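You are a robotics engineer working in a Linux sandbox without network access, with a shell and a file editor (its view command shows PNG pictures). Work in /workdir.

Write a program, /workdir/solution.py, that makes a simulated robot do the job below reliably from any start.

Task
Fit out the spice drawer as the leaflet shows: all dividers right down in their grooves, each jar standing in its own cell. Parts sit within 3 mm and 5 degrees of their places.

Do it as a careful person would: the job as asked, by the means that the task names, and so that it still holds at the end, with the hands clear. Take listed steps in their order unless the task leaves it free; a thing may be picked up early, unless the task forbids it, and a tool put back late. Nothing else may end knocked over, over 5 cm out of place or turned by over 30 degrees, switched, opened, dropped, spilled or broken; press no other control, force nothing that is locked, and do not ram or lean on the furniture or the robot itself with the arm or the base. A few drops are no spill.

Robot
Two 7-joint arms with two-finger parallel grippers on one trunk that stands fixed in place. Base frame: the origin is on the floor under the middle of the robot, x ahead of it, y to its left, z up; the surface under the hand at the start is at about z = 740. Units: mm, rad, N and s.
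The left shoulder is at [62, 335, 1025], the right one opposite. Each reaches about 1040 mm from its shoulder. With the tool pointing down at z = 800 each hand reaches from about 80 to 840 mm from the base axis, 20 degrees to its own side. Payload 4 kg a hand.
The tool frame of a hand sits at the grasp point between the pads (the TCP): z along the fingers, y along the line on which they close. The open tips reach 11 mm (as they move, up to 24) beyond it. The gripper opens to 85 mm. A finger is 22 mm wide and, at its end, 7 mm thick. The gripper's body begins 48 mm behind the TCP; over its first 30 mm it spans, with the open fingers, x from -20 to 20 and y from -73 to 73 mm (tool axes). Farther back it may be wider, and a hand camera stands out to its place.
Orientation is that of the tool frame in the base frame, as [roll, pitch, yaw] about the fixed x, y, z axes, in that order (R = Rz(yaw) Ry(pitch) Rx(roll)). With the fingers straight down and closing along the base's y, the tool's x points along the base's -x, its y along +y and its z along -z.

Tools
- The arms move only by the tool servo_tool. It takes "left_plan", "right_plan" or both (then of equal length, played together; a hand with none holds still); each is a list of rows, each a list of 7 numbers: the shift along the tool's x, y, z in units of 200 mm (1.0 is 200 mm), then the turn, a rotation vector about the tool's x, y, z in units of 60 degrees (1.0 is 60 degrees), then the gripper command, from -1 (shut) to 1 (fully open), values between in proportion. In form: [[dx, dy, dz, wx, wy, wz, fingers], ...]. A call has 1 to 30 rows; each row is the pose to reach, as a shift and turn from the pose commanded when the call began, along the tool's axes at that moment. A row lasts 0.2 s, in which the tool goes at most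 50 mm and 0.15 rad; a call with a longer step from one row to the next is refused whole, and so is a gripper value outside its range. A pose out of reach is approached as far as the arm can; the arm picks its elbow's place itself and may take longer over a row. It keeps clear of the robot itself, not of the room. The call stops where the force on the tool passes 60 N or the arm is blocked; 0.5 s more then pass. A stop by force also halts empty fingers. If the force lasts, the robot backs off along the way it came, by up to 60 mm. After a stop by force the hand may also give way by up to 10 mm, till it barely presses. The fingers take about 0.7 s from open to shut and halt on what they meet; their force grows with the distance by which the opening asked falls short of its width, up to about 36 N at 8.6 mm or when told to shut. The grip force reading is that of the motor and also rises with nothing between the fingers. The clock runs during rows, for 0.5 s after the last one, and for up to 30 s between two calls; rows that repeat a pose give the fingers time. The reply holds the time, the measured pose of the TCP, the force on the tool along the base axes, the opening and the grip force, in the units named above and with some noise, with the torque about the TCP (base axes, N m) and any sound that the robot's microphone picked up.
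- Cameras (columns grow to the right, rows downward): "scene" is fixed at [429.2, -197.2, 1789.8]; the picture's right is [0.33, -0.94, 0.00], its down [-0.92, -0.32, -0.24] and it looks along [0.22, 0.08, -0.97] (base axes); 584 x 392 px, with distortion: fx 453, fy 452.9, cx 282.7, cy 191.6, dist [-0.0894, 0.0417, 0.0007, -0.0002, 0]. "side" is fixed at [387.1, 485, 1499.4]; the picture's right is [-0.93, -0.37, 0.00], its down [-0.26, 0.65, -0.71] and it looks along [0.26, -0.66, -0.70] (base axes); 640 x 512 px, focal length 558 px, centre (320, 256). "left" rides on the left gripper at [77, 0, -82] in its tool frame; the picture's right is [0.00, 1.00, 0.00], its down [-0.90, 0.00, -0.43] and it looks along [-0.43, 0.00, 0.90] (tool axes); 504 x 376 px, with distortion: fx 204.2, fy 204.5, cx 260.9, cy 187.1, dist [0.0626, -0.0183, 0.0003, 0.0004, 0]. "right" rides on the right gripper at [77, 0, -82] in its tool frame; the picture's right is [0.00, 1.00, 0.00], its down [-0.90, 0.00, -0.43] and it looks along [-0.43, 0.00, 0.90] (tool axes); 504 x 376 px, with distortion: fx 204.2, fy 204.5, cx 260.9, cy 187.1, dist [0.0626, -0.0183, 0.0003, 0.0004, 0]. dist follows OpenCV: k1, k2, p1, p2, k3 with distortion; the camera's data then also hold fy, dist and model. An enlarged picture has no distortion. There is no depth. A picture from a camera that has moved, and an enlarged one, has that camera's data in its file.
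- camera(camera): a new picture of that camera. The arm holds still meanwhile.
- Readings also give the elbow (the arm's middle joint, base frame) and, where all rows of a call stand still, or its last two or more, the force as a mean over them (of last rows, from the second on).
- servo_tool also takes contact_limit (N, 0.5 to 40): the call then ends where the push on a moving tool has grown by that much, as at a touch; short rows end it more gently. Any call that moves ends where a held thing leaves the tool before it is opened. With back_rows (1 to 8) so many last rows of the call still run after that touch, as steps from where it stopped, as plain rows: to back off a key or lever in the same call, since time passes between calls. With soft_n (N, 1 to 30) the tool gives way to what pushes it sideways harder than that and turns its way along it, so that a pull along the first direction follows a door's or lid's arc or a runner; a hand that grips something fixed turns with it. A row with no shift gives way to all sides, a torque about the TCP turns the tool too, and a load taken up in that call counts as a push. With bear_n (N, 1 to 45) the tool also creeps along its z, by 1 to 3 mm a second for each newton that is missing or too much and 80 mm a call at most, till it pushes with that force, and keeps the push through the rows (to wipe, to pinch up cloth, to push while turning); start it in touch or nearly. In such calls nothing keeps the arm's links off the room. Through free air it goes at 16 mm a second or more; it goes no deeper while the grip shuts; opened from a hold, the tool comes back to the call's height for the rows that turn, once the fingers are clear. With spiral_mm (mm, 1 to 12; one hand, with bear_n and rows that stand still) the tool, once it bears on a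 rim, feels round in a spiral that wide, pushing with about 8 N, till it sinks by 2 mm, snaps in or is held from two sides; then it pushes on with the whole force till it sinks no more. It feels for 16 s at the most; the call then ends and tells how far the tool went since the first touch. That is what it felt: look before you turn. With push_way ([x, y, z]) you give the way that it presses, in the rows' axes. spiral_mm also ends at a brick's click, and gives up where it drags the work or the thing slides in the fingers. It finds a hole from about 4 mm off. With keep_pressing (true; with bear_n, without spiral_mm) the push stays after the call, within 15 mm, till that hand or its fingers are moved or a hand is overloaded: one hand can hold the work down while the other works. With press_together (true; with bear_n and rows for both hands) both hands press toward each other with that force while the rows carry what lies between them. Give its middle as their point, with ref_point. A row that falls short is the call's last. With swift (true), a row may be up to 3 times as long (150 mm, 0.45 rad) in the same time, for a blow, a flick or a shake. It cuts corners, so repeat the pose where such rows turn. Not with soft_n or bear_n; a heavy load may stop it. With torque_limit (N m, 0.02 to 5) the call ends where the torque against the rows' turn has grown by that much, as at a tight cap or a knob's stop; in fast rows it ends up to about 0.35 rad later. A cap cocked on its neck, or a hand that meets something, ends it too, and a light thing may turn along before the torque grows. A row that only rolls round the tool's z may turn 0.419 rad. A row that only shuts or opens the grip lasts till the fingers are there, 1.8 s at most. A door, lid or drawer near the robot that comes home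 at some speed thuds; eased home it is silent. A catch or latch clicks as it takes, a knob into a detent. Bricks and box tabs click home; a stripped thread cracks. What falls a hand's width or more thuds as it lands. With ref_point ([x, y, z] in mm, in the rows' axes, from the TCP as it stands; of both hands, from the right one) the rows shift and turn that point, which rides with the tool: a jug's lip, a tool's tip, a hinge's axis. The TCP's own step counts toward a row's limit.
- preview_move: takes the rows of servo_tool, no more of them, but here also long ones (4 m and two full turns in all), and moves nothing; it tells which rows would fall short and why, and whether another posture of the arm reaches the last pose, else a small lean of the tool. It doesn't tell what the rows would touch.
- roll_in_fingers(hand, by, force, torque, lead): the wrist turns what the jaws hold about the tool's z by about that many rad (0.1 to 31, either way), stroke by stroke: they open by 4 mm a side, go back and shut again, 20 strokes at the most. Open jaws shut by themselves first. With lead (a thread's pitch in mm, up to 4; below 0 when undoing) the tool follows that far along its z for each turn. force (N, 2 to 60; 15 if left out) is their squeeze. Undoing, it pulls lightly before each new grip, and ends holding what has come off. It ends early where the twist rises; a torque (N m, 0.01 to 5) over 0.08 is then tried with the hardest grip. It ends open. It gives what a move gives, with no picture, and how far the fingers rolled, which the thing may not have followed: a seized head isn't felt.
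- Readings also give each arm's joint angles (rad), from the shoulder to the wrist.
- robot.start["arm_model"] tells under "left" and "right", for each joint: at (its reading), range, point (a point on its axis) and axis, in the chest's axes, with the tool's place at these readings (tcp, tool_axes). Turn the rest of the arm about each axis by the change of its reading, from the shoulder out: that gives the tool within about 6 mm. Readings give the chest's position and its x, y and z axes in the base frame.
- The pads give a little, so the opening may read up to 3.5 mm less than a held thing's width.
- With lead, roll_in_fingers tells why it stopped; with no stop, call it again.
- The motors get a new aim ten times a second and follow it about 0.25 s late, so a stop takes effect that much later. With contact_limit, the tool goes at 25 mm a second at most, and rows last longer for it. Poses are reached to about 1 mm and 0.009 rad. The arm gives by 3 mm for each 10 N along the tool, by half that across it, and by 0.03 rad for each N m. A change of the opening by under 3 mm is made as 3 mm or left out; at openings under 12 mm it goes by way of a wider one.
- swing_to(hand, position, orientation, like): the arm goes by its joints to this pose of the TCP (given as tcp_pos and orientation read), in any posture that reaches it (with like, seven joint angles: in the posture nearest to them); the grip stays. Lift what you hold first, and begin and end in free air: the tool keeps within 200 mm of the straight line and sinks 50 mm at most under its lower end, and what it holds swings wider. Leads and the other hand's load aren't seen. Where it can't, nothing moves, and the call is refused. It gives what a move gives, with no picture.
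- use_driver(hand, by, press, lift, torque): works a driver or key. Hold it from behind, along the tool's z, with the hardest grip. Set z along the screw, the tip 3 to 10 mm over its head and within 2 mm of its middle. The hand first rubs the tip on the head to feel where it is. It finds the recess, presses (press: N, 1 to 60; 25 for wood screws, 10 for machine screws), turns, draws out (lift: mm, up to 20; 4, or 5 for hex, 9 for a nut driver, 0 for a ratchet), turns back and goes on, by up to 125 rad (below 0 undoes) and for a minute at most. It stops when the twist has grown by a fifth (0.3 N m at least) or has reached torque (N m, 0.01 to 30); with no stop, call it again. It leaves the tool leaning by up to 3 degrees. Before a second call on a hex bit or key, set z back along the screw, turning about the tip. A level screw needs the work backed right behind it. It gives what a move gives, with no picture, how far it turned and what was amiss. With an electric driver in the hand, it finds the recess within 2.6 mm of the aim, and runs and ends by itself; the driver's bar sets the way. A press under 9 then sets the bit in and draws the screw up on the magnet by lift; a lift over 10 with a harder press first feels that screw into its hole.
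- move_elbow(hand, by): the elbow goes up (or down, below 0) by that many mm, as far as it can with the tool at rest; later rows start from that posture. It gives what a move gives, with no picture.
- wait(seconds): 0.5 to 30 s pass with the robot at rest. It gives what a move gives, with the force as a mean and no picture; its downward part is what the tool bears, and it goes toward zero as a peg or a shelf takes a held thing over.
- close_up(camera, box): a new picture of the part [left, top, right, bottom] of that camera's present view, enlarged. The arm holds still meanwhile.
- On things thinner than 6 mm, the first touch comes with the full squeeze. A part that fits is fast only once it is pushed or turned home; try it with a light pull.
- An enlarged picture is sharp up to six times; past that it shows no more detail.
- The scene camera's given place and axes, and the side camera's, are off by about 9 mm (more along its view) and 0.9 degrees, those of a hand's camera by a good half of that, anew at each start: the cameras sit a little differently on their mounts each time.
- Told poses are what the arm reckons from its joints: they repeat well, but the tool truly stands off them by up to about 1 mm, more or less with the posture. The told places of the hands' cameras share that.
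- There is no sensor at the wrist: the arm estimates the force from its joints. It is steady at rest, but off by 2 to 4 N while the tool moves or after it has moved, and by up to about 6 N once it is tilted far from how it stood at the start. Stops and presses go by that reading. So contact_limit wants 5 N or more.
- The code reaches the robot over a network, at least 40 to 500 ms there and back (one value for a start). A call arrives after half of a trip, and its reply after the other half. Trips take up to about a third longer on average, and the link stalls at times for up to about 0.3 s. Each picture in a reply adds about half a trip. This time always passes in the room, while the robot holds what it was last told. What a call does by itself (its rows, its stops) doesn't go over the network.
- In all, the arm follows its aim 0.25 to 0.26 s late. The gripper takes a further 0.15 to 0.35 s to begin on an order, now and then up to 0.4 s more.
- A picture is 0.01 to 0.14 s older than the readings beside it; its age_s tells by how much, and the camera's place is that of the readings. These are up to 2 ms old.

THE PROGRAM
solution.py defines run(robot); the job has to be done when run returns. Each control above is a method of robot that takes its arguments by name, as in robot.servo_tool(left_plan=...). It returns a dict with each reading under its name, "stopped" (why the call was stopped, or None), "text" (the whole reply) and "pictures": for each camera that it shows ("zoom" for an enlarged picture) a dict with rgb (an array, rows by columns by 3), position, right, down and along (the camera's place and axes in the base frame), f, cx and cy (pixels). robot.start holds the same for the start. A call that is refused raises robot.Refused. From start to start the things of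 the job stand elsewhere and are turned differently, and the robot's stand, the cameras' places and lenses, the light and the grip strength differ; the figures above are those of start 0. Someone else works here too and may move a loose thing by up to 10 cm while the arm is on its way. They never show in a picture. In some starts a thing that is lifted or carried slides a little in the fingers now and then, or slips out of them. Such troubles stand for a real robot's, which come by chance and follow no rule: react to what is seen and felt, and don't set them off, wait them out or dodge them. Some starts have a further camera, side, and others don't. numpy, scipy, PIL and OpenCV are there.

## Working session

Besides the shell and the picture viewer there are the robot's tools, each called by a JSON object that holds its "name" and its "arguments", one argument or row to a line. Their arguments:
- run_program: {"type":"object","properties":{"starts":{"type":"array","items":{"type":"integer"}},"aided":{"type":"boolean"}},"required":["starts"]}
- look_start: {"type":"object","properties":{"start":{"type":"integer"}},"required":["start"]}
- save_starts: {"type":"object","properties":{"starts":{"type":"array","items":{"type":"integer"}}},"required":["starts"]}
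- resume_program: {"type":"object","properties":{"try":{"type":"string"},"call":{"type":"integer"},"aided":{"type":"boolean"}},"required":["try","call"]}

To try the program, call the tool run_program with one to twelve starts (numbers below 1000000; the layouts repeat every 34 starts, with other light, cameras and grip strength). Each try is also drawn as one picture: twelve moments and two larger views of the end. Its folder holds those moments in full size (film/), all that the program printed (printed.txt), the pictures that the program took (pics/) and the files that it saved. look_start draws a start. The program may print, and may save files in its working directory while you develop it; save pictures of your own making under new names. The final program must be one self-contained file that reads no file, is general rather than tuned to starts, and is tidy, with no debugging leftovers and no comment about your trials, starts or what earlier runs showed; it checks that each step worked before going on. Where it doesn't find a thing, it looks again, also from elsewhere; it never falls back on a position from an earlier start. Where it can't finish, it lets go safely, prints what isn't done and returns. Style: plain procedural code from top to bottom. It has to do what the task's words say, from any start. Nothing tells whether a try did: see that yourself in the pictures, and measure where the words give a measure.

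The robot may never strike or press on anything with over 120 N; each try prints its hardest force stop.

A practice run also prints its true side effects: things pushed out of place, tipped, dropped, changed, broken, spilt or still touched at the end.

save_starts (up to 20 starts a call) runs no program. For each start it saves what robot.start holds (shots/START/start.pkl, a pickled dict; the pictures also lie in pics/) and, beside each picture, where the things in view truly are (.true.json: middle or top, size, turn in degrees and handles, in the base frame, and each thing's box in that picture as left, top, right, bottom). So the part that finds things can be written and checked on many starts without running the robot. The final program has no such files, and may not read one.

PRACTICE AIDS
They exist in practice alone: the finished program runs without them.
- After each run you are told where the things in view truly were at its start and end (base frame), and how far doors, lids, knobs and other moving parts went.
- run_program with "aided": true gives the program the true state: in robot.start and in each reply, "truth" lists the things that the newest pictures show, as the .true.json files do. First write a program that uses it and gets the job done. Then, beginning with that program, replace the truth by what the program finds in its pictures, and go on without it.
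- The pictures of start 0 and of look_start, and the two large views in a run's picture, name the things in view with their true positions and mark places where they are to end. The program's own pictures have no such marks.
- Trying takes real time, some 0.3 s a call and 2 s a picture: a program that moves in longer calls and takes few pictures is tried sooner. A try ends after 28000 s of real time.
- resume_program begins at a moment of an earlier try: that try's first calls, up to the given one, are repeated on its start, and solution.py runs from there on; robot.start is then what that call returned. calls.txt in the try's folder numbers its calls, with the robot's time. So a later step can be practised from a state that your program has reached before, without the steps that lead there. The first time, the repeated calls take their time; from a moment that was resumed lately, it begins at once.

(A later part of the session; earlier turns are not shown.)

```bash
cd /workdir && ls -la . src dev && wc -l src/*.py dev/*.py && cat mk.sh && cat src/a_head.py
```

```text
.:
total 112
drwxr-xr-x 10 agent agent  4096 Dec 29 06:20 .
drwxr-xr-x 22 root  root   4096 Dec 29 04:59 ..
drwxr-xr-x  2 agent agent  4096 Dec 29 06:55 dev
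-rwxr-xr-x  1 agent agent   129 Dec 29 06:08 mk.sh
drwxr-xr-x  4 agent agent  4096 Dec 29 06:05 old
drwxr-xr-x  2 agent agent  4096 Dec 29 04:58 pics
drwxr-xr-x 40 agent agent  4096 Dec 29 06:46 runs
-rwxr-xr-x  1 agent agent   117 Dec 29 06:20 sh.sh
drwxr-xr-x 36 agent agent  4096 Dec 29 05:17 shots
-rw-r--r--  1 agent agent 63007 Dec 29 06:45 solution.py
drwxr-xr-x  2 agent agent  4096 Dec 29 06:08 src
drwxr-xr-x  3 agent agent  4096 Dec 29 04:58 start0
drwxr-xr-x  2 agent agent  4096 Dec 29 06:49 tmp

dev:
total 104
drwxr-xr-x  2 agent agent 4096 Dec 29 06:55 .
drwxr-xr-x 10 agent agent 4096 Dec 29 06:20 ..
-rw-r--r--  1 agent agent 7965 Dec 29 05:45 aided1.py
-rw-r--r--  1 agent agent 3630 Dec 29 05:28 base0.py
-rw-r--r--  1 agent agent 4113 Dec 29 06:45 dbg.py
-rw-r--r--  1 agent agent  255 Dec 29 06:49 ed.py
-rw-r--r--  1 agent agent  424 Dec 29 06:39 lastpics.py
-rw-r--r--  1 agent agent 1623 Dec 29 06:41 lib.py
-rw-r--r--  1 agent agent  472 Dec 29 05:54 logv.py
-rw-r--r--  1 agent agent  641 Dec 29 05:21 mont.py
-rw-r--r--  1 agent agent 1726 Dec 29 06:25 run2.py
-rw-r--r--  1 agent agent 1286 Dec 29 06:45 run3.py
-rw-r--r--  1 agent agent 1039 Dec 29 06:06 t_clear.py
-rw-r--r--  1 agent agent 2123 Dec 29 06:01 t_col.py
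-rw-r--r--  1 agent agent 2119 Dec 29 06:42 t_col2.py
-rw-r--r--  1 agent agent 1078 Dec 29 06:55 t_col3.py
-rw-r--r--  1 agent agent  615 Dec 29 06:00 t_drawer.py
-rw-r--r--  1 agent agent  472 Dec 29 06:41 t_jar.py
-rw-r--r--  1 agent agent 1589 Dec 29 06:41 t_jar2.py
-rw-r--r--  1 agent agent 1292 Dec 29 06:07 t_plan.py
-rw-r--r--  1 agent agent  846 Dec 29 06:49 t_survey.py
-rw-r--r--  1 agent agent  952 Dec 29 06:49 t_wb.py
-rw-r--r--  1 agent agent  355 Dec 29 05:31 truth.py
-rw-r--r--  1 agent agent 2632 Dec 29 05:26 v0.py

src:
total 80
drwxr-xr-x  2 agent agent  4096 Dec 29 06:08 .
drwxr-xr-x 10 agent agent  4096 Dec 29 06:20 ..
-rw-r--r--  1 agent agent 13278 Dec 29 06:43 a_head.py
-rw-r--r--  1 agent agent 13830 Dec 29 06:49 b_see.py
-rw-r--r--  1 agent agent  5232 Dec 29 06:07 c_move.py
-rw-r--r--  1 agent agent 10281 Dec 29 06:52 d_find.py
-rw-r--r--  1 agent agent  5071 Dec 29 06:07 e_plan.py
-rw-r--r--  1 agent agent 10312 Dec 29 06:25 g_job.py
  305 src/a_head.py
  251 src/b_see.py
  123 src/c_move.py
  204 src/d_find.py
  102 src/e_plan.py
  206 src/g_job.py
  148 dev/aided1.py
   66 dev/base0.py
   53 dev/dbg.py
    4 dev/ed.py
    8 dev/lastpics.py
   26 dev/lib.py
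    9 dev/logv.py
   12 dev/mont.py
   43 dev/run2.py
   25 dev/run3.py
   17 dev/t_clear.py
   33 dev/t_col.py
   33 dev/t_col2.py
   17 dev/t_col3.py
   10 dev/t_drawer.py
    6 dev/t_jar.py
   30 dev/t_jar2.py
   17 dev/t_plan.py
   16 dev/t_survey.py
   16 dev/t_wb.py
    8 dev/truth.py
   45 dev/v0.py
 1833 total
#!/bin/sh
cd /workdir && cat src/*.py dev/dbg.py ${1:+dev/$1} > solution.py && python3 -c "import solution" && wc -l solution.py
"""Fits out the spice drawer: three long dividers, four short ones, then the four jars.

Poses are 4x4 matrices in the base frame (mm, rad). The drawer's frame lies on the mat under the
middle of its inside, x to the right as seen from its front, y to its back. The frame of a divider
or jar lies in the middle of its top, with x along the divider.
"""
from functools import lru_cache
from itertools import product

import cv2
import numpy as np
from scipy.ndimage import gaussian_filter1d
from scipy.optimize import least_squares
from scipy.spatial.transform import Rotation

# The kit.
MAT_Z = 754.0
PITCH = 54.0
HALF_U, HALF_V, WALL, WALL_TOP, FLOOR = 132.0, 105.0, 12.0, 76.0, 12.0
GROOVE, MOUTH = 6.8, 10.8
PANEL_HALF, PANEL_BACK, PANEL_FRONT, PANEL_TOP = 157.0, -117.0, -136.0, 92.0
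LENGTH = {"long": 270.0, "short": 216.0}
SLOTS = {"long": (-81.0, -27.0, 27.0, 81.0), "short": (-54.0, 0.0, 54.0)}
THICK, DIVIDER_HEIGHT = 6.0, 56.0
JARS = ("chili", "mustard", "parsley", "pepper")
KINDS = (*LENGTH, *JARS)
JAR_RADIUS, JAR_HEIGHT = 22.0, 90.0
ENTRY = WALL_TOP - FLOOR  # a part is this far above its seat as it enters the drawer
LABEL = (-40.5, -67.0)
# Lowest and highest log(red / green), log(blue / green) and log(brightness) of each colour.
COLOURS = {"long": ((-0.02, -0.48, 4.45), (0.28, -0.15, 6)), "short": ((0.23, -0.85, 3.3), (0.75, -0.1, 5.0)),
           "chili": ((0.7, -0.7, 3.5), (2, 0.2, 6)), "mustard": ((0, -4, 4.0), (0.55, -0.8, 6)),
           "parsley": ((-0.8, -1.3, 3.3), (-0.16, -0.4, 6)), "pepper": ((-0.02, -0.28, 2.5), (0.26, 0.06, 4.55)),
           "white": ((-0.15, -0.16, 4.6), (0.17, 0.15, 6))}

# The robot.
HANDS = ("left", "right")
SIDE, OTHER = {"left": 1, "right": -1}, {"left": "right", "right": "left"}
SHOULDER = {"left": np.array([62.0, 335.0, 1025.0]), "right": np.array([62.0, -335.0, 1025.0])}
WRIST_TO_TCP, WRIST_REACH, MAX_HEADING = 309.5, 714.0, 1.95
OPEN, PICK_PLAY = 85.0, 11.0  # the jaws go down over a part this much wider than it is
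PUSH_GAP = 7.0
CLEAR_Z = MAT_Z + FLOOR + JAR_HEIGHT + 12  # whatever is carried passes above this height


class Setback(Exception):
    """A step has not worked."""


# ---------------------------------------------------------------- geometry

def nudge(six):
    """The pose, or stack of poses, for a shift and a rotation vector."""
    six = np.array(six, float)
    pose = np.tile(np.eye(4), (*six.shape[:-1], 1, 1))
    turn = Rotation.from_rotvec(six[..., 3:].reshape(-1, 3)).as_matrix()
    pose[..., :3, :3], pose[..., :3, 3] = turn.reshape(*six.shape[:-1], 3, 3), six[..., :3]
    return pose


def frame(position=(0, 0, 0), turn=(0, 0, 0)):
    return nudge([*position, *turn])


def upright(x, y, z, yaw=0.0):
    return frame((x, y, z), (0, 0, yaw))


def grid(*values):
    """The poses for all combinations of these values of the six freedoms."""
    return nudge(np.stack(np.meshgrid(*values), -1).reshape(-1, 6))


def spread(limit, step):
    return step * np.arange(-int(limit / step), int(limit / step) + 1)


def inverse(pose):
    return np.linalg.inv(pose)


def apply(pose, points):
    return np.asarray(points, float) @ pose[:3, :3].T + pose[:3, 3]


def turn_of(pose):
    return Rotation.from_matrix(pose[:3, :3]).as_rotvec()


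def yaw_of(pose):
    return np.arctan2(pose[..., 1, 0], pose[..., 0, 0])


def wrap(angle, period=2 * np.pi):
    return (angle + period / 2) % period - period / 2


def raised(pose, by):
    return frame((0, 0, by)) @ pose


def at_height(pose, z):
    return raised(pose, z - pose[2, 3])


def gap_between(a, b):
    """Distance and angle between two poses."""
    return np.linalg.norm(a[:3, 3] - b[:3, 3]), np.linalg.norm(turn_of(inverse(a) @ b))


def hand_pose(position, heading, lean, cant=0.0):
    """Fingers down, the camera on the side of `heading`, the wrist leaning away from that side and canted."""
    pose = frame(position)
    pose[:3, :3] = Rotation.from_euler("xyz", (np.pi + cant, -lean, heading)).as_matrix()
    return pose


def angles_of(pose):
    """Heading, lean and cant of a hand."""
    return np.array([yaw_of(pose), np.arcsin(np.clip(pose[2, 0], -1, 1)), np.arctan2(-pose[2, 1], -pose[2, 2])])


# ---------------------------------------------------------------- shapes

def height_of(kind):
    return JAR_HEIGHT if kind in JARS else DIVIDER_HEIGHT


def width_across(kind):
    return 2 * JAR_RADIUS if kind in JARS else THICK


def middle_of(kind, pose):
    return pose[..., :3, 3] - height_of(kind) / 2 * pose[..., :3, 2]


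def places_of(kind):
    """Where the leaflet puts parts of this kind, in the drawer's frame."""
    top = FLOOR + height_of(kind)
    if kind == "long":
        return [upright(0, PITCH * k, top) for k in (1, 0, -1)]
    if kind == "short":
        return [upright(PITCH * k, 0, top, np.pi / 2) for k in (-1.5, -0.5, 0.5, 1.5)]
    return [upright(PITCH * (JARS.index(kind) - 2), 1.5 * PITCH, top)]


def box(pose, low, high):
    return pose, np.array(low, float), np.array(high, float)


def drawer_boxes(pose):
    u, v = HALF_U + WALL, HALF_V + WALL
    return [box(pose, (HALF_U, -v, 0), (u, v, WALL_TOP)), box(pose, (-u, -v, 0), (-HALF_U, v, WALL_TOP)),
            box(pose, (-u, HALF_V, 0), (u, v, WALL_TOP)), box(pose, (-u, -v, 0), (u, -HALF_V, WALL_TOP)),
            box(pose, (-PANEL_HALF, PANEL_FRONT, 0), (PANEL_HALF, PANEL_BACK, PANEL_TOP))]


def part_box(kind, pose):
    x, y = (JAR_RADIUS, JAR_RADIUS) if kind in JARS else (LENGTH[kind] / 2, THICK / 2)
    return box(pose, (-x, -y, -height_of(kind)), (x, y, 0))


def tip_depth(opening):
    """How far the finger tips reach beyond the TCP."""
    return np.sqrt(57.15 ** 2 - (opening / 2 - 5.7) ** 2) - 32.8


def gripper_boxes(pose, opening):
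    tip, y = tip_depth(opening), opening / 2
    boxes = [box(pose, (-21, -74, -130), (21, 74, -50)), box(pose, (-42, -42, -340), (42, 42, -80))]
    for side in (-1, 1):
        for x, inner, outer, back, front in ((12.5, y - 1, y + 14, tip - 40, tip + 2),
                                             (21, min(y - 3, 8), y + 42, -60, tip - 37)):
            low, high = sorted((side * inner, side * outer))
            boxes.append(box(pose, (-x, low, back), (x, high, front)))
    return boxes


@lru_cache
def gripper_points(opening):
    """Points on the outline of the gripper and its camera, in the tool frame."""
    tip, y = tip_depth(opening), opening / 2
    rings = np.array([(11, y, tip), (11, y + 7, tip), (10, y + 13, tip - 7), (10, y + 13, tip - 22),
                      (12, y + 14, tip - 37), (14, y + 29, tip - 45), (14, y + 32, tip - 51),
                      (14, 0.6 * y + 45, -50), (14, 0.2 * y + 62, -64), (38, 38, -85), (42, 42, -130)])
    rings = [*rings, *(rings[1:] + rings[:-1]) / 2, (20, y + 12, tip - 42), (20, 30, -50)]
    points = [(a * x, b * y, z) for x, y, z in rings for a in (-1, 0, 1) for b in (-1, 1)]
    return np.array(points + list(product((-60, 65, 98), (-18, 18), [-72])))


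def clearance(points, parts, drawer=None):
    """Smallest distance from the points to the mat, the parts, given as (kind, pose), and the drawer."""
    solids = [(*part_box(kind, pose), kind in JARS) for kind, pose in parts]
    solids += [(*wall, False) for wall in ([] if drawer is None else drawer_boxes(drawer))]
    if not solids:
        return points[:, 2].min() - MAT_Z
    poses, low, high, is_round = map(np.array, zip(*solids))
    local = (points - poses[:, None, :3, 3]) @ poses[:, :3, :3]
    gaps = np.maximum(low[:, None] - local, local - high[:, None])
    gaps[is_round, :, 0] = np.linalg.norm(local[is_round, :, :2], axis=2) - JAR_RADIUS
    gaps[is_round, :, 1] = -JAR_RADIUS
    gaps = np.linalg.norm(np.maximum(gaps, 0), axis=2) + np.minimum(gaps.max(2), 0)
    return min(gaps.min(), points[:, 2].min() - MAT_Z)


def line(start, end, faces=((0, 0, 1), (0, 0, 1)), bright=(0, 0, 0), spacing=5.0):
    """Samples of a straight edge: rows of point, direction, way to the brighter side, and the two faces' normals."""
    start, end = np.array(start, float), np.array(end, float)
    length = np.linalg.norm(end - start)
    count = max(1, round(length / spacing))
    return [(start + (end - start) * (k + 0.5) / count, (end - start) / length, bright, *faces)
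            for k in range(count)]


def patch(xs, ys, zs, normal):
    """Samples of a surface, in rows like those of an edge but with no direction."""
    return [(point, (0, 0, 0), (0, 0, 0), normal, normal) for point in product(xs, ys, zs)]


def moved_edges(pose, edges):
    edges = edges @ pose[:3, :3].T
    edges[:, 0] += pose[:3, 3]
    return edges


def divider_edges(kind):
    """All edges of a divider and of its slots, and its surfaces."""
    half, rows, (x, y, z) = LENGTH[kind] / 2, [], np.eye(3)
    slots_up = 1 if kind == "long" else -1
    for up in (1, -1):
        level = (up - 1) * DIVIDER_HEIGHT / 2 * z
        mouths = [slot + side * MOUTH / 2 for slot in SLOTS[kind] for side in (-1, 1) if up == slots_up]
        ends = sorted([-half, half] + mouths)
        for start, end in zip(ends[::2], ends[1::2]):
            for side, at in ((-1, start), (1, end)):
                rim = level + side * THICK / 2 * y
                rows += line(rim + (start + 2) * x, rim + (end - 2) * x, (up * z, side * y), spacing=7)
                rows += line(level + at * x - y, level + at * x + y, (up * z, up * z), spacing=0.7)
    for face, side in product((-1, 1), (-1, 1)):
        middle = face * THICK / 2 * y - DIVIDER_HEIGHT / 2 * z
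        corner = middle + side * half * x
        rows += line(corner - 25 * z, corner + 25 * z, (face * y, side * x), spacing=4)
        for slot in SLOTS[kind]:
            flank = middle + (slot + side * GROOVE / 2) * x
            rows += line(flank + slots_up * 4 * z, flank + slots_up * 24 * z, (face * y, face * y), spacing=7)
    solid = [at for at in np.linspace(5 - half, half - 5, 21) if np.abs(np.subtract(SLOTS[kind], at)).min() > 8]
    for side in (-1, 1):
        rows += patch(solid, [side * THICK / 2], [-14, -42], side * y)
        rows += patch(solid, [0], [(side - 1) * DIVIDER_HEIGHT / 2], side * z)
    return np.array(rows, float)


def jar_edges():
    """The rims, label, flanks and surfaces of a jar, as they show to a camera on the side of its x."""
    rows, (x, _, z) = [], np.eye(3)
    for angle in np.radians(np.arange(0, 360, 10)):
        out = np.array([np.cos(angle), np.sin(angle), 0])
        for radius, level, face, bright in ((21.2, 0, z, 0 * z), (21, 2 - JAR_HEIGHT, -z, 0 * z),
                                            (JAR_RADIUS, LABEL[0], out, -z), (JAR_RADIUS, LABEL[1], out, z)):
            rows.append((radius * out + level * z, np.cross(z, out), bright, face, out))
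    for side in (-1, 1):
        flank = JAR_RADIUS * np.array([0.1, side * 0.99, 0])
        rows += line(flank - 3 * z, flank - (JAR_HEIGHT - 5) * z, [x / 4] * 2, spacing=5)
        rows += patch((-11, 0, 11), (-11, 0, 11), [(side - 1) * JAR_HEIGHT / 2], side * z)
    rows += patch([19], (-11, 0, 11), (-8, -20, -32, -76), x / 3)
    return np.array(rows, float)


@lru_cache
def part_edges(kind):
    return jar_edges() if kind in JARS else divider_edges(kind)


def drawer_edges(fitted):
    """Rims, front panel and empty grooves of the drawer, and the tops of the dividers that are fitted in it."""
    rows, taken = [], [place[:2, 3] for kind, place in fitted if kind not in JARS]
    for across, along, half, cells in ((0, 1, HALF_U, 4), (1, 0, HALF_V, 5)):
        out, side_way, up = np.eye(3)[[across, along, 2]]
        for side in (-1, 1):
            face, end = side * half * out, (cells * PITCH / 2 - 4) * side_way
            if across == 0 or side == 1:
                rim = face + side * WALL * out + WALL_TOP * up
                rows += line(rim - end, rim + end, bright=-side * out)
            for k in np.arange(cells) - (cells - 1) / 2:
                middle = face + k * PITCH * side_way + WALL_TOP * up
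                rows += line(middle - 19 * side_way, middle + 19 * side_way, bright=side * out)
            for k in np.arange(cells - 1) - (cells - 2) / 2:
                empty = all(np.linalg.norm(k * PITCH * side_way[:2] - xy) > 1 for xy in taken)
                for flank in (-1, 1) if empty else ():
                    foot = face + (k * PITCH + flank * GROOVE / 2) * side_way
                    rows += line(foot + 25 * up, foot + (WALL_TOP - 7) * up, [-side * out] * 2, flank * side_way)
    rows += line((-150, PANEL_BACK, PANEL_TOP), (150, PANEL_BACK, PANEL_TOP), bright=(0, -1, 0), spacing=7)
    rows += line((-150, PANEL_FRONT, PANEL_TOP), (150, PANEL_FRONT, PANEL_TOP), spacing=7)
    for side in (-1, 1):
        rows += line((side * PANEL_HALF, PANEL_FRONT + 3, PANEL_TOP), (side * PANEL_HALF, PANEL_BACK - 3, PANEL_TOP),
                     bright=(-side, 0, 0), spacing=3)
    rows += patch(range(-108, 109, 12), [(PANEL_BACK + PANEL_FRONT) / 2], [PANEL_TOP], (0, 0, 1))
    edges = [np.array(rows, float)]
    for kind, place in fitted:
        if kind not in JARS:
            top = divider_edges(kind)
            top = top[(top[:, 0, 2] == 0) & (top[:, 1, 0] == 1)][::3]
            top[:, 2] = -top[:, 4] * (kind == "long")
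            edges.append(moved_edges(place, top))
    return np.concatenate(edges)
```

```bash
cd /workdir && cat src/b_see.py
```

```text
# ---------------------------------------------------------------- pictures

CH, CW = 0.5, 0.6  #DBG
def make_view(picture, mount=np.eye(4), hands=()):
    """An undistorted picture with its camera's pose as told and as corrected; `hands` are boxes that hide things."""
    left, _, right = np.linalg.svd(np.array([picture["right"], picture["down"], picture["along"]]).T)
    told = frame(picture["position"])
    told[:3, :3] = left @ right
    image, size = picture["rgb"].astype(np.float32), picture["rgb"].shape[1::-1]
    f, centre = np.array([picture["f"], picture.get("fy", picture["f"])]), np.array([picture["cx"], picture["cy"]]) - 0.5
    inside = np.pad(np.ones((size[1] - 8, size[0] - 8), np.uint8), 4)
    if picture.get("dist") is not None:
        lens = np.array([[f[0], 0, centre[0]], [0, f[1], centre[1]], [0, 0, 1]])
        maps = cv2.initUndistortRectifyMap(lens, np.array(picture["dist"], float), None, lens, size, cv2.CV_32FC1)
        image = cv2.remap(image, *maps, cv2.INTER_CUBIC, borderMode=cv2.BORDER_REPLICATE)
        inside &= cv2.remap(inside, *maps, cv2.INTER_NEAREST)
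    return {"told": told, "pose": told @ mount, "image": image, "inside": inside > 0, "f": f, "centre": centre,
            "hands": list(hands)}


def project(view, points):
    """Pixels of base-frame points; those that are not in front of the camera land far outside."""
    local = (points - view["pose"][:3, 3]) @ view["pose"][:3, :3]
    pixels = local[..., :2] / np.maximum(local[..., 2:], 1e-3) * view["f"] + view["centre"]
    return np.where(local[..., 2:] > 10, np.clip(pixels, -9999, 9999), -9999)


def pixel_index(view, pixels):
    rows, columns = view["inside"].shape
    return (np.clip(pixels[..., 1] + 0.5, 0, rows - 1).astype(int),
            np.clip(pixels[..., 0] + 0.5, 0, columns - 1).astype(int))


def colours_at(view, pixels):
    flat = pixels.reshape(len(pixels), -1, 2).astype(np.float32)
    colours = cv2.remap(view["image"], flat, None, cv2.INTER_LINEAR, borderMode=cv2.BORDER_REPLICATE)
    return colours.reshape(*pixels.shape[:-1], 3)


def in_sight(view, points, boxes=()):
    """Which points lie inside the picture with neither a hand nor one of the boxes before them."""
    seen = view["inside"][pixel_index(view, project(view, points))]
    for pose, low, high in [*boxes, *view["hands"]]:
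        to_box = inverse(pose)
        start = apply(to_box, points)
        way = apply(to_box, view["pose"][:3, 3]) - start + 1e-9
        first, second = (low + 0.3 - start) / way, (high - 0.3 - start) / way
        enter, leave = np.minimum(first, second).max(1), np.maximum(first, second).min(1)
        seen &= (leave <= np.maximum(enter, 0)) | (enter >= 1)
    return seen


def model_of(kind):
    return {"edges": part_edges(kind), "colour": kind, "round": kind in JARS, "least": 0.1, "boxes": []}


def drawer_model(fitted):
    return {"edges": drawer_edges(fitted), "colour": "white", "round": False, "least": 0.3,
            "boxes": drawer_boxes(np.eye(4)) + [part_box(kind, place) for kind, place in fitted]}


def colour_mask(view, colour):
    if colour not in view:
        red, green, blue = np.log(np.maximum(cv2.GaussianBlur(view["image"], (0, 0), 0.7), 0) + 2).transpose(2, 0, 1)
        hue = np.dstack([red - green, blue - green, np.maximum(red, green)])
        view[colour] = cv2.inRange(hue, *COLOURS[colour]) > 0
    return view[colour]


def facing(view, model, poses):
    """The camera's place in a model's frame, the spin that turns a round model to it, and which edges face it."""
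    eye = ((view["pose"][:3, 3] - poses[:, :3, 3])[:, None] @ poses[:, :3, :3])[:, 0]
    spin = np.tile(np.eye(4), (len(poses), 1, 1))
    if model["round"]:
        away = np.hypot(eye[:, 0], eye[:, 1]) + 1e-9
        spin[:, 0, 0], spin[:, 1, 0] = eye[:, :2].T / away
        spin[:, 1, 1], spin[:, 0, 1] = spin[:, 0, 0], -spin[:, 1, 0]
        eye = np.stack([away, 0 * away, eye[:, 2]], 1)
    point, _, _, one, other = model["edges"].transpose(1, 0, 2)
    height = np.maximum(eye @ one.T - (point * one).sum(1), eye @ other.T - (point * other).sum(1))
    return spin, height > 0.1 * np.linalg.norm(eye, axis=1, keepdims=True)


def edge_distances(view):
    """For each of eight directions, every pixel's distance from the nearest edge of that direction."""
    if "distances" not in view:
        smooth = 50 * np.log(cv2.GaussianBlur(np.maximum(view["image"], 0), (0, 0), 1.0) + 60)
        dx, dy = cv2.Sobel(smooth, -1, 1, 0), cv2.Sobel(smooth, -1, 0, 1)
        strongest = np.hypot(dx, dy).argmax(2)[..., None]
        dx, dy = (np.take_along_axis(d, strongest, 2)[..., 0] for d in (dx, dy))
        edges = cv2.Canny((16 * dx).astype(np.int16), (16 * dy).astype(np.int16), 80, 140, L2gradient=True) > 0
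        angle = np.arctan2(dx, -dy)
        masks = [edges & (np.abs(wrap(angle - k * np.pi / 8, np.pi)) < 0.33) for k in range(8)]
        view["distances"] = np.array([cv2.distanceTransform((~mask).astype(np.uint8), cv2.DIST_L2, 3)
                                      for mask in masks])
    return view["distances"]


def score_poses(views, model, poses, tolerance):
    """For each pose, how well the pictures have the model's colour, and edges within `tolerance` mm of its edges."""
    total, count = np.zeros((len(poses), 2)), np.zeros((len(poses), 2))
    point, direction = model["edges"][:, :2].transpose(1, 2, 0).astype(np.float32)
    is_edge = direction.any(0)
    sorts = np.stack([is_edge, ~is_edge], 1).astype(np.float32)
    for view in views:
        to_camera = inverse(view["pose"])
        reach = max(1.5, tolerance * view["f"][0] / max(np.median(apply(to_camera, poses[:, :3, 3])[:, 2]), 80))
        near = np.clip(1 - edge_distances(view) / reach, 0, 1)
        colour = cv2.dilate(colour_mask(view, model["colour"]).astype(np.float32), np.ones((int(reach) | 1,) * 2))
        near = np.array([layer - CH * cv2.blur(layer, (int(4 * reach + 9),) * 2) for layer in near] + [colour])
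        for first in range(0, len(poses), 4000):
            some = slice(first, first + 4000)
            spin, seen = facing(view, model, poses[some])
            local = (to_camera @ poses[some] @ spin).astype(np.float32)
            where, way = local[:, :3, :3] @ point + local[:, :3, 3:], local[:, :3, :3] @ direction
            ray = where[:, :2] / np.maximum(where[:, 2:], 1)
            way = way[:, :2] - ray * way[:, 2:]
            layer = np.where(is_edge, np.rint(np.arctan2(way[:, 1], way[:, 0]) * (8 / np.pi)).astype(int) % 8, 8)
            row, column = pixel_index(view, ray.transpose(0, 2, 1) * view["f"] + view["centre"])
            inside = view["inside"][row, column]
            total[some] += (near[layer, row, column] * (seen & inside)) @ sorts
            count[some] += (seen * (0.5 + 0.5 * inside)) @ sorts
    return total / (count + 1) @ (1, CW)


def thinned(model, samples):
    return {**model, "edges": model["edges"][np.linspace(0, len(model["edges"]) - 1, samples).astype(int)]}


def best_apart(model, poses, scores, count, apart):
    """Up to `count` of the best poses, none within `apart` mm of a better one."""
    order, chosen = np.argsort(-scores)[:10000], []
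    marks = poses[order, :3] @ np.array([[0, 0, 0, 1], [0, 0, -50, 1], [0 if model["round"] else 80, 0, 0, 1]]).T
    while len(order) and len(chosen) < count:
        chosen.append(order[0])
        left = np.square(marks - marks[0]).sum(1).max(1) > apart ** 2
        order, marks = order[left], marks[left]
    return poses[chosen]


def search(views, model, poses, wander, tolerance, keep=6):
    """The best matches near the poses. Ever fewer are kept and improved by ever smaller steps, at first of `wander`."""
    rough, dice = thinned(model, 100), np.random.default_rng(0)
    scores = score_poses(views, rough, poses, tolerance)
    for scale, count in ((0.7, 40), (0.5, 25), (0.4, 15), (0.3, 8), (0.2, 5), (0.2, 3), (0.12, 2), (0.08, 2)):
        poses = best_apart(model, poses, scores, keep * count, 1.2 * tolerance)
        steps = dice.normal(size=(max(25, 200 // count), 6)) * wander * scale
        steps *= dice.random(steps.shape) < 0.6
        tried = poses[:, None] @ nudge(np.r_[np.zeros((1, 6)), steps])
        scores = score_poses(views, rough if count > 8 else model, tried.reshape(-1, 4, 4), tolerance * scale)
        scores = scores.reshape(len(poses), -1)
        poses, scores = tried[np.arange(len(poses)), scores.argmax(1)], scores.max(1)
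    return best_apart(model, poses, scores, keep, 3)


def visible_samples(view, pose, model, boxes):
    """The model's samples that a view shows: those of its edges, and the points of its surfaces."""
    spin, seen = facing(view, model, pose[None])
    rows = moved_edges(spin[0], model["edges"][seen[0]])
    boxes = [*boxes, *((pose @ place, low, high) for place, low, high in model["boxes"])]
    rows = rows[in_sight(view, apply(pose, rows[:, 0]), boxes)]
    return rows[rows[:, 1].any(1)], rows[~rows[:, 1].any(1), 0]


def credit(views, model, pose, boxes):
    """From 1, for a pose at which enough of the model shows and has its colour, down toward 0."""
    shown, hits = 0, []
    for view in views:
        edges, points = visible_samples(view, pose, model, boxes)
        shown += len(edges) / len(model["edges"]) / len(views)
        hits += list(colour_mask(view, model["colour"])[pixel_index(view, project(view, apply(pose, points)))])
    return min(1, 0.2 + (sum(hits) + 1) / (len(hits) + 1)) * min(1, shown / model["least"])


def match_edges(view, pose, model, boxes, reach):
    """Looks up to `reach` pixels across each visible edge sample for a step in colour.

    Returns the samples' points, the steps' pixels, the search directions, and which steps were found.
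    """
    edges = visible_samples(view, pose, model, boxes)[0]
    if not len(edges):
        return np.zeros((0, 3)), np.zeros((0, 2)), np.zeros((0, 2)), np.zeros(0, bool)
    point, direction, bright = moved_edges(pose, edges).transpose(1, 0, 2)[:3]
    pixel = project(view, point)
    along = project(view, point + direction) - pixel
    along /= np.linalg.norm(along, axis=1, keepdims=True) + 1e-9
    across = np.stack([-along[:, 1], along[:, 0]], 1)
    steps = np.arange(-reach - 2, reach + 2.01, 0.25)
    strips = (pixel[:, None, None] + steps[:, None, None] * across[:, None, None]
              + np.arange(-1.5, 2)[:, None] * along[:, None, None])
    slope = 4 * gaussian_filter1d(colours_at(view, strips).mean(2), 2.5, axis=1, order=1)
    sign = np.sign(((project(view, point + bright) - pixel) * across).sum(1))[:, None]
    strength = np.where(sign == 0, np.linalg.norm(slope, axis=2), np.maximum(sign * slope.sum(2), 0) / 1.7)
    peak = (strength >= np.roll(strength, 1, 1)) & (strength > np.roll(strength, -1, 1)) & (np.abs(steps) <= reach)
    merit = peak * (strength > 2.5) * np.sqrt(strength) * np.exp(-(steps / reach) ** 2)
    best, row = np.clip(merit.argmax(1), 1, len(steps) - 2), np.arange(len(edges))
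    before, top, after = (strength[row, best + k] for k in (-1, 0, 1))
    shift = steps[best] + 0.125 * (before - after) / np.minimum(before - 2 * top + after, -1e-6)
    return edges[:, 0], pixel + np.clip(shift, -reach, reach)[:, None] * across, across, merit.max(1) > 0


def edge_misses(view, pose, matches):
    points, pixels, across, found = matches
    return ((project(view, apply(pose, points[found])) - pixels[found]) * across[found]).sum(1)


def fit_pose(views, model, guess, slack, boxes=(), reaches=(4, 3, 2, 2)):
    """Moves a model from `guess` onto the pictures' edges; `slack` is how far each of its six freedoms may be off.

    Returns the pose and the share of the visible edge samples that then agree.
    """
    slack, change = np.array(slack, float), np.zeros(6)

    def misses(x):
        pose = guess @ nudge(x * slack)
        return np.concatenate([edge_misses(view, pose, found) for view, found in zip(views, matches)])

    for reach in reaches:
        matches = [match_edges(view, guess @ nudge(change * slack), model, boxes, reach) for view in views]
        if sum(found[3].sum() for found in matches) < 15:
            return guess, 0.0
        for _ in range(3):
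            miss = misses(change)
            slope = np.stack([(misses(change + 0.01 * axis) - miss) / 0.01 for axis in np.eye(6)], 1)
            weight = 4 * min(1, 100 / len(miss)) / (1 + (3 * miss / reach) ** 2)
            change -= np.linalg.solve(slope.T * weight @ slope + np.eye(6), slope.T * weight @ miss + change)
    agreeing = (np.abs(misses(change)) < 0.9).sum()
    return guess @ nudge(change * slack), agreeing / sum(len(found[3]) for found in matches)


def fits_among(views, model, poses, slack, boxes=()):
    """The fits from these first guesses, as (pose, merit), the best first. Wrong colours take from the merit."""
    fits = [fit_pose(views, model, pose, slack, boxes) for pose in poses]
    fits = [(pose, share * credit(views, model, pose, boxes)) for pose, share in fits]
    return sorted(fits, key=lambda fit: -fit[1])


def solve_mount(views, poses, model, drawer):
    """The camera's offset on its mount, and the drawer's pose, that suit its poses in all views together."""
    slack = np.array([6, 6, 6, 0.012, 0.012, 0.012, 50, 50, 1.0, 0.002, 0.002, 0.3])
    matches = [match_edges(view, pose, model, (), 2) for view, pose in zip(views, poses)]

    def misses(x):
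        mount, pose = nudge((x * slack)[:6]), drawer @ nudge((x * slack)[6:])
        return np.concatenate([edge_misses({**view, "pose": view["told"] @ mount}, pose, found)
                               for view, found in zip(views, matches)] + [3 * x])

    x = least_squares(misses, np.zeros(12), loss="soft_l1", f_scale=1.0).x
    return nudge((x * slack)[:6]), drawer @ nudge((x * slack)[6:]), np.percentile(np.abs(misses(x)), 85)
```

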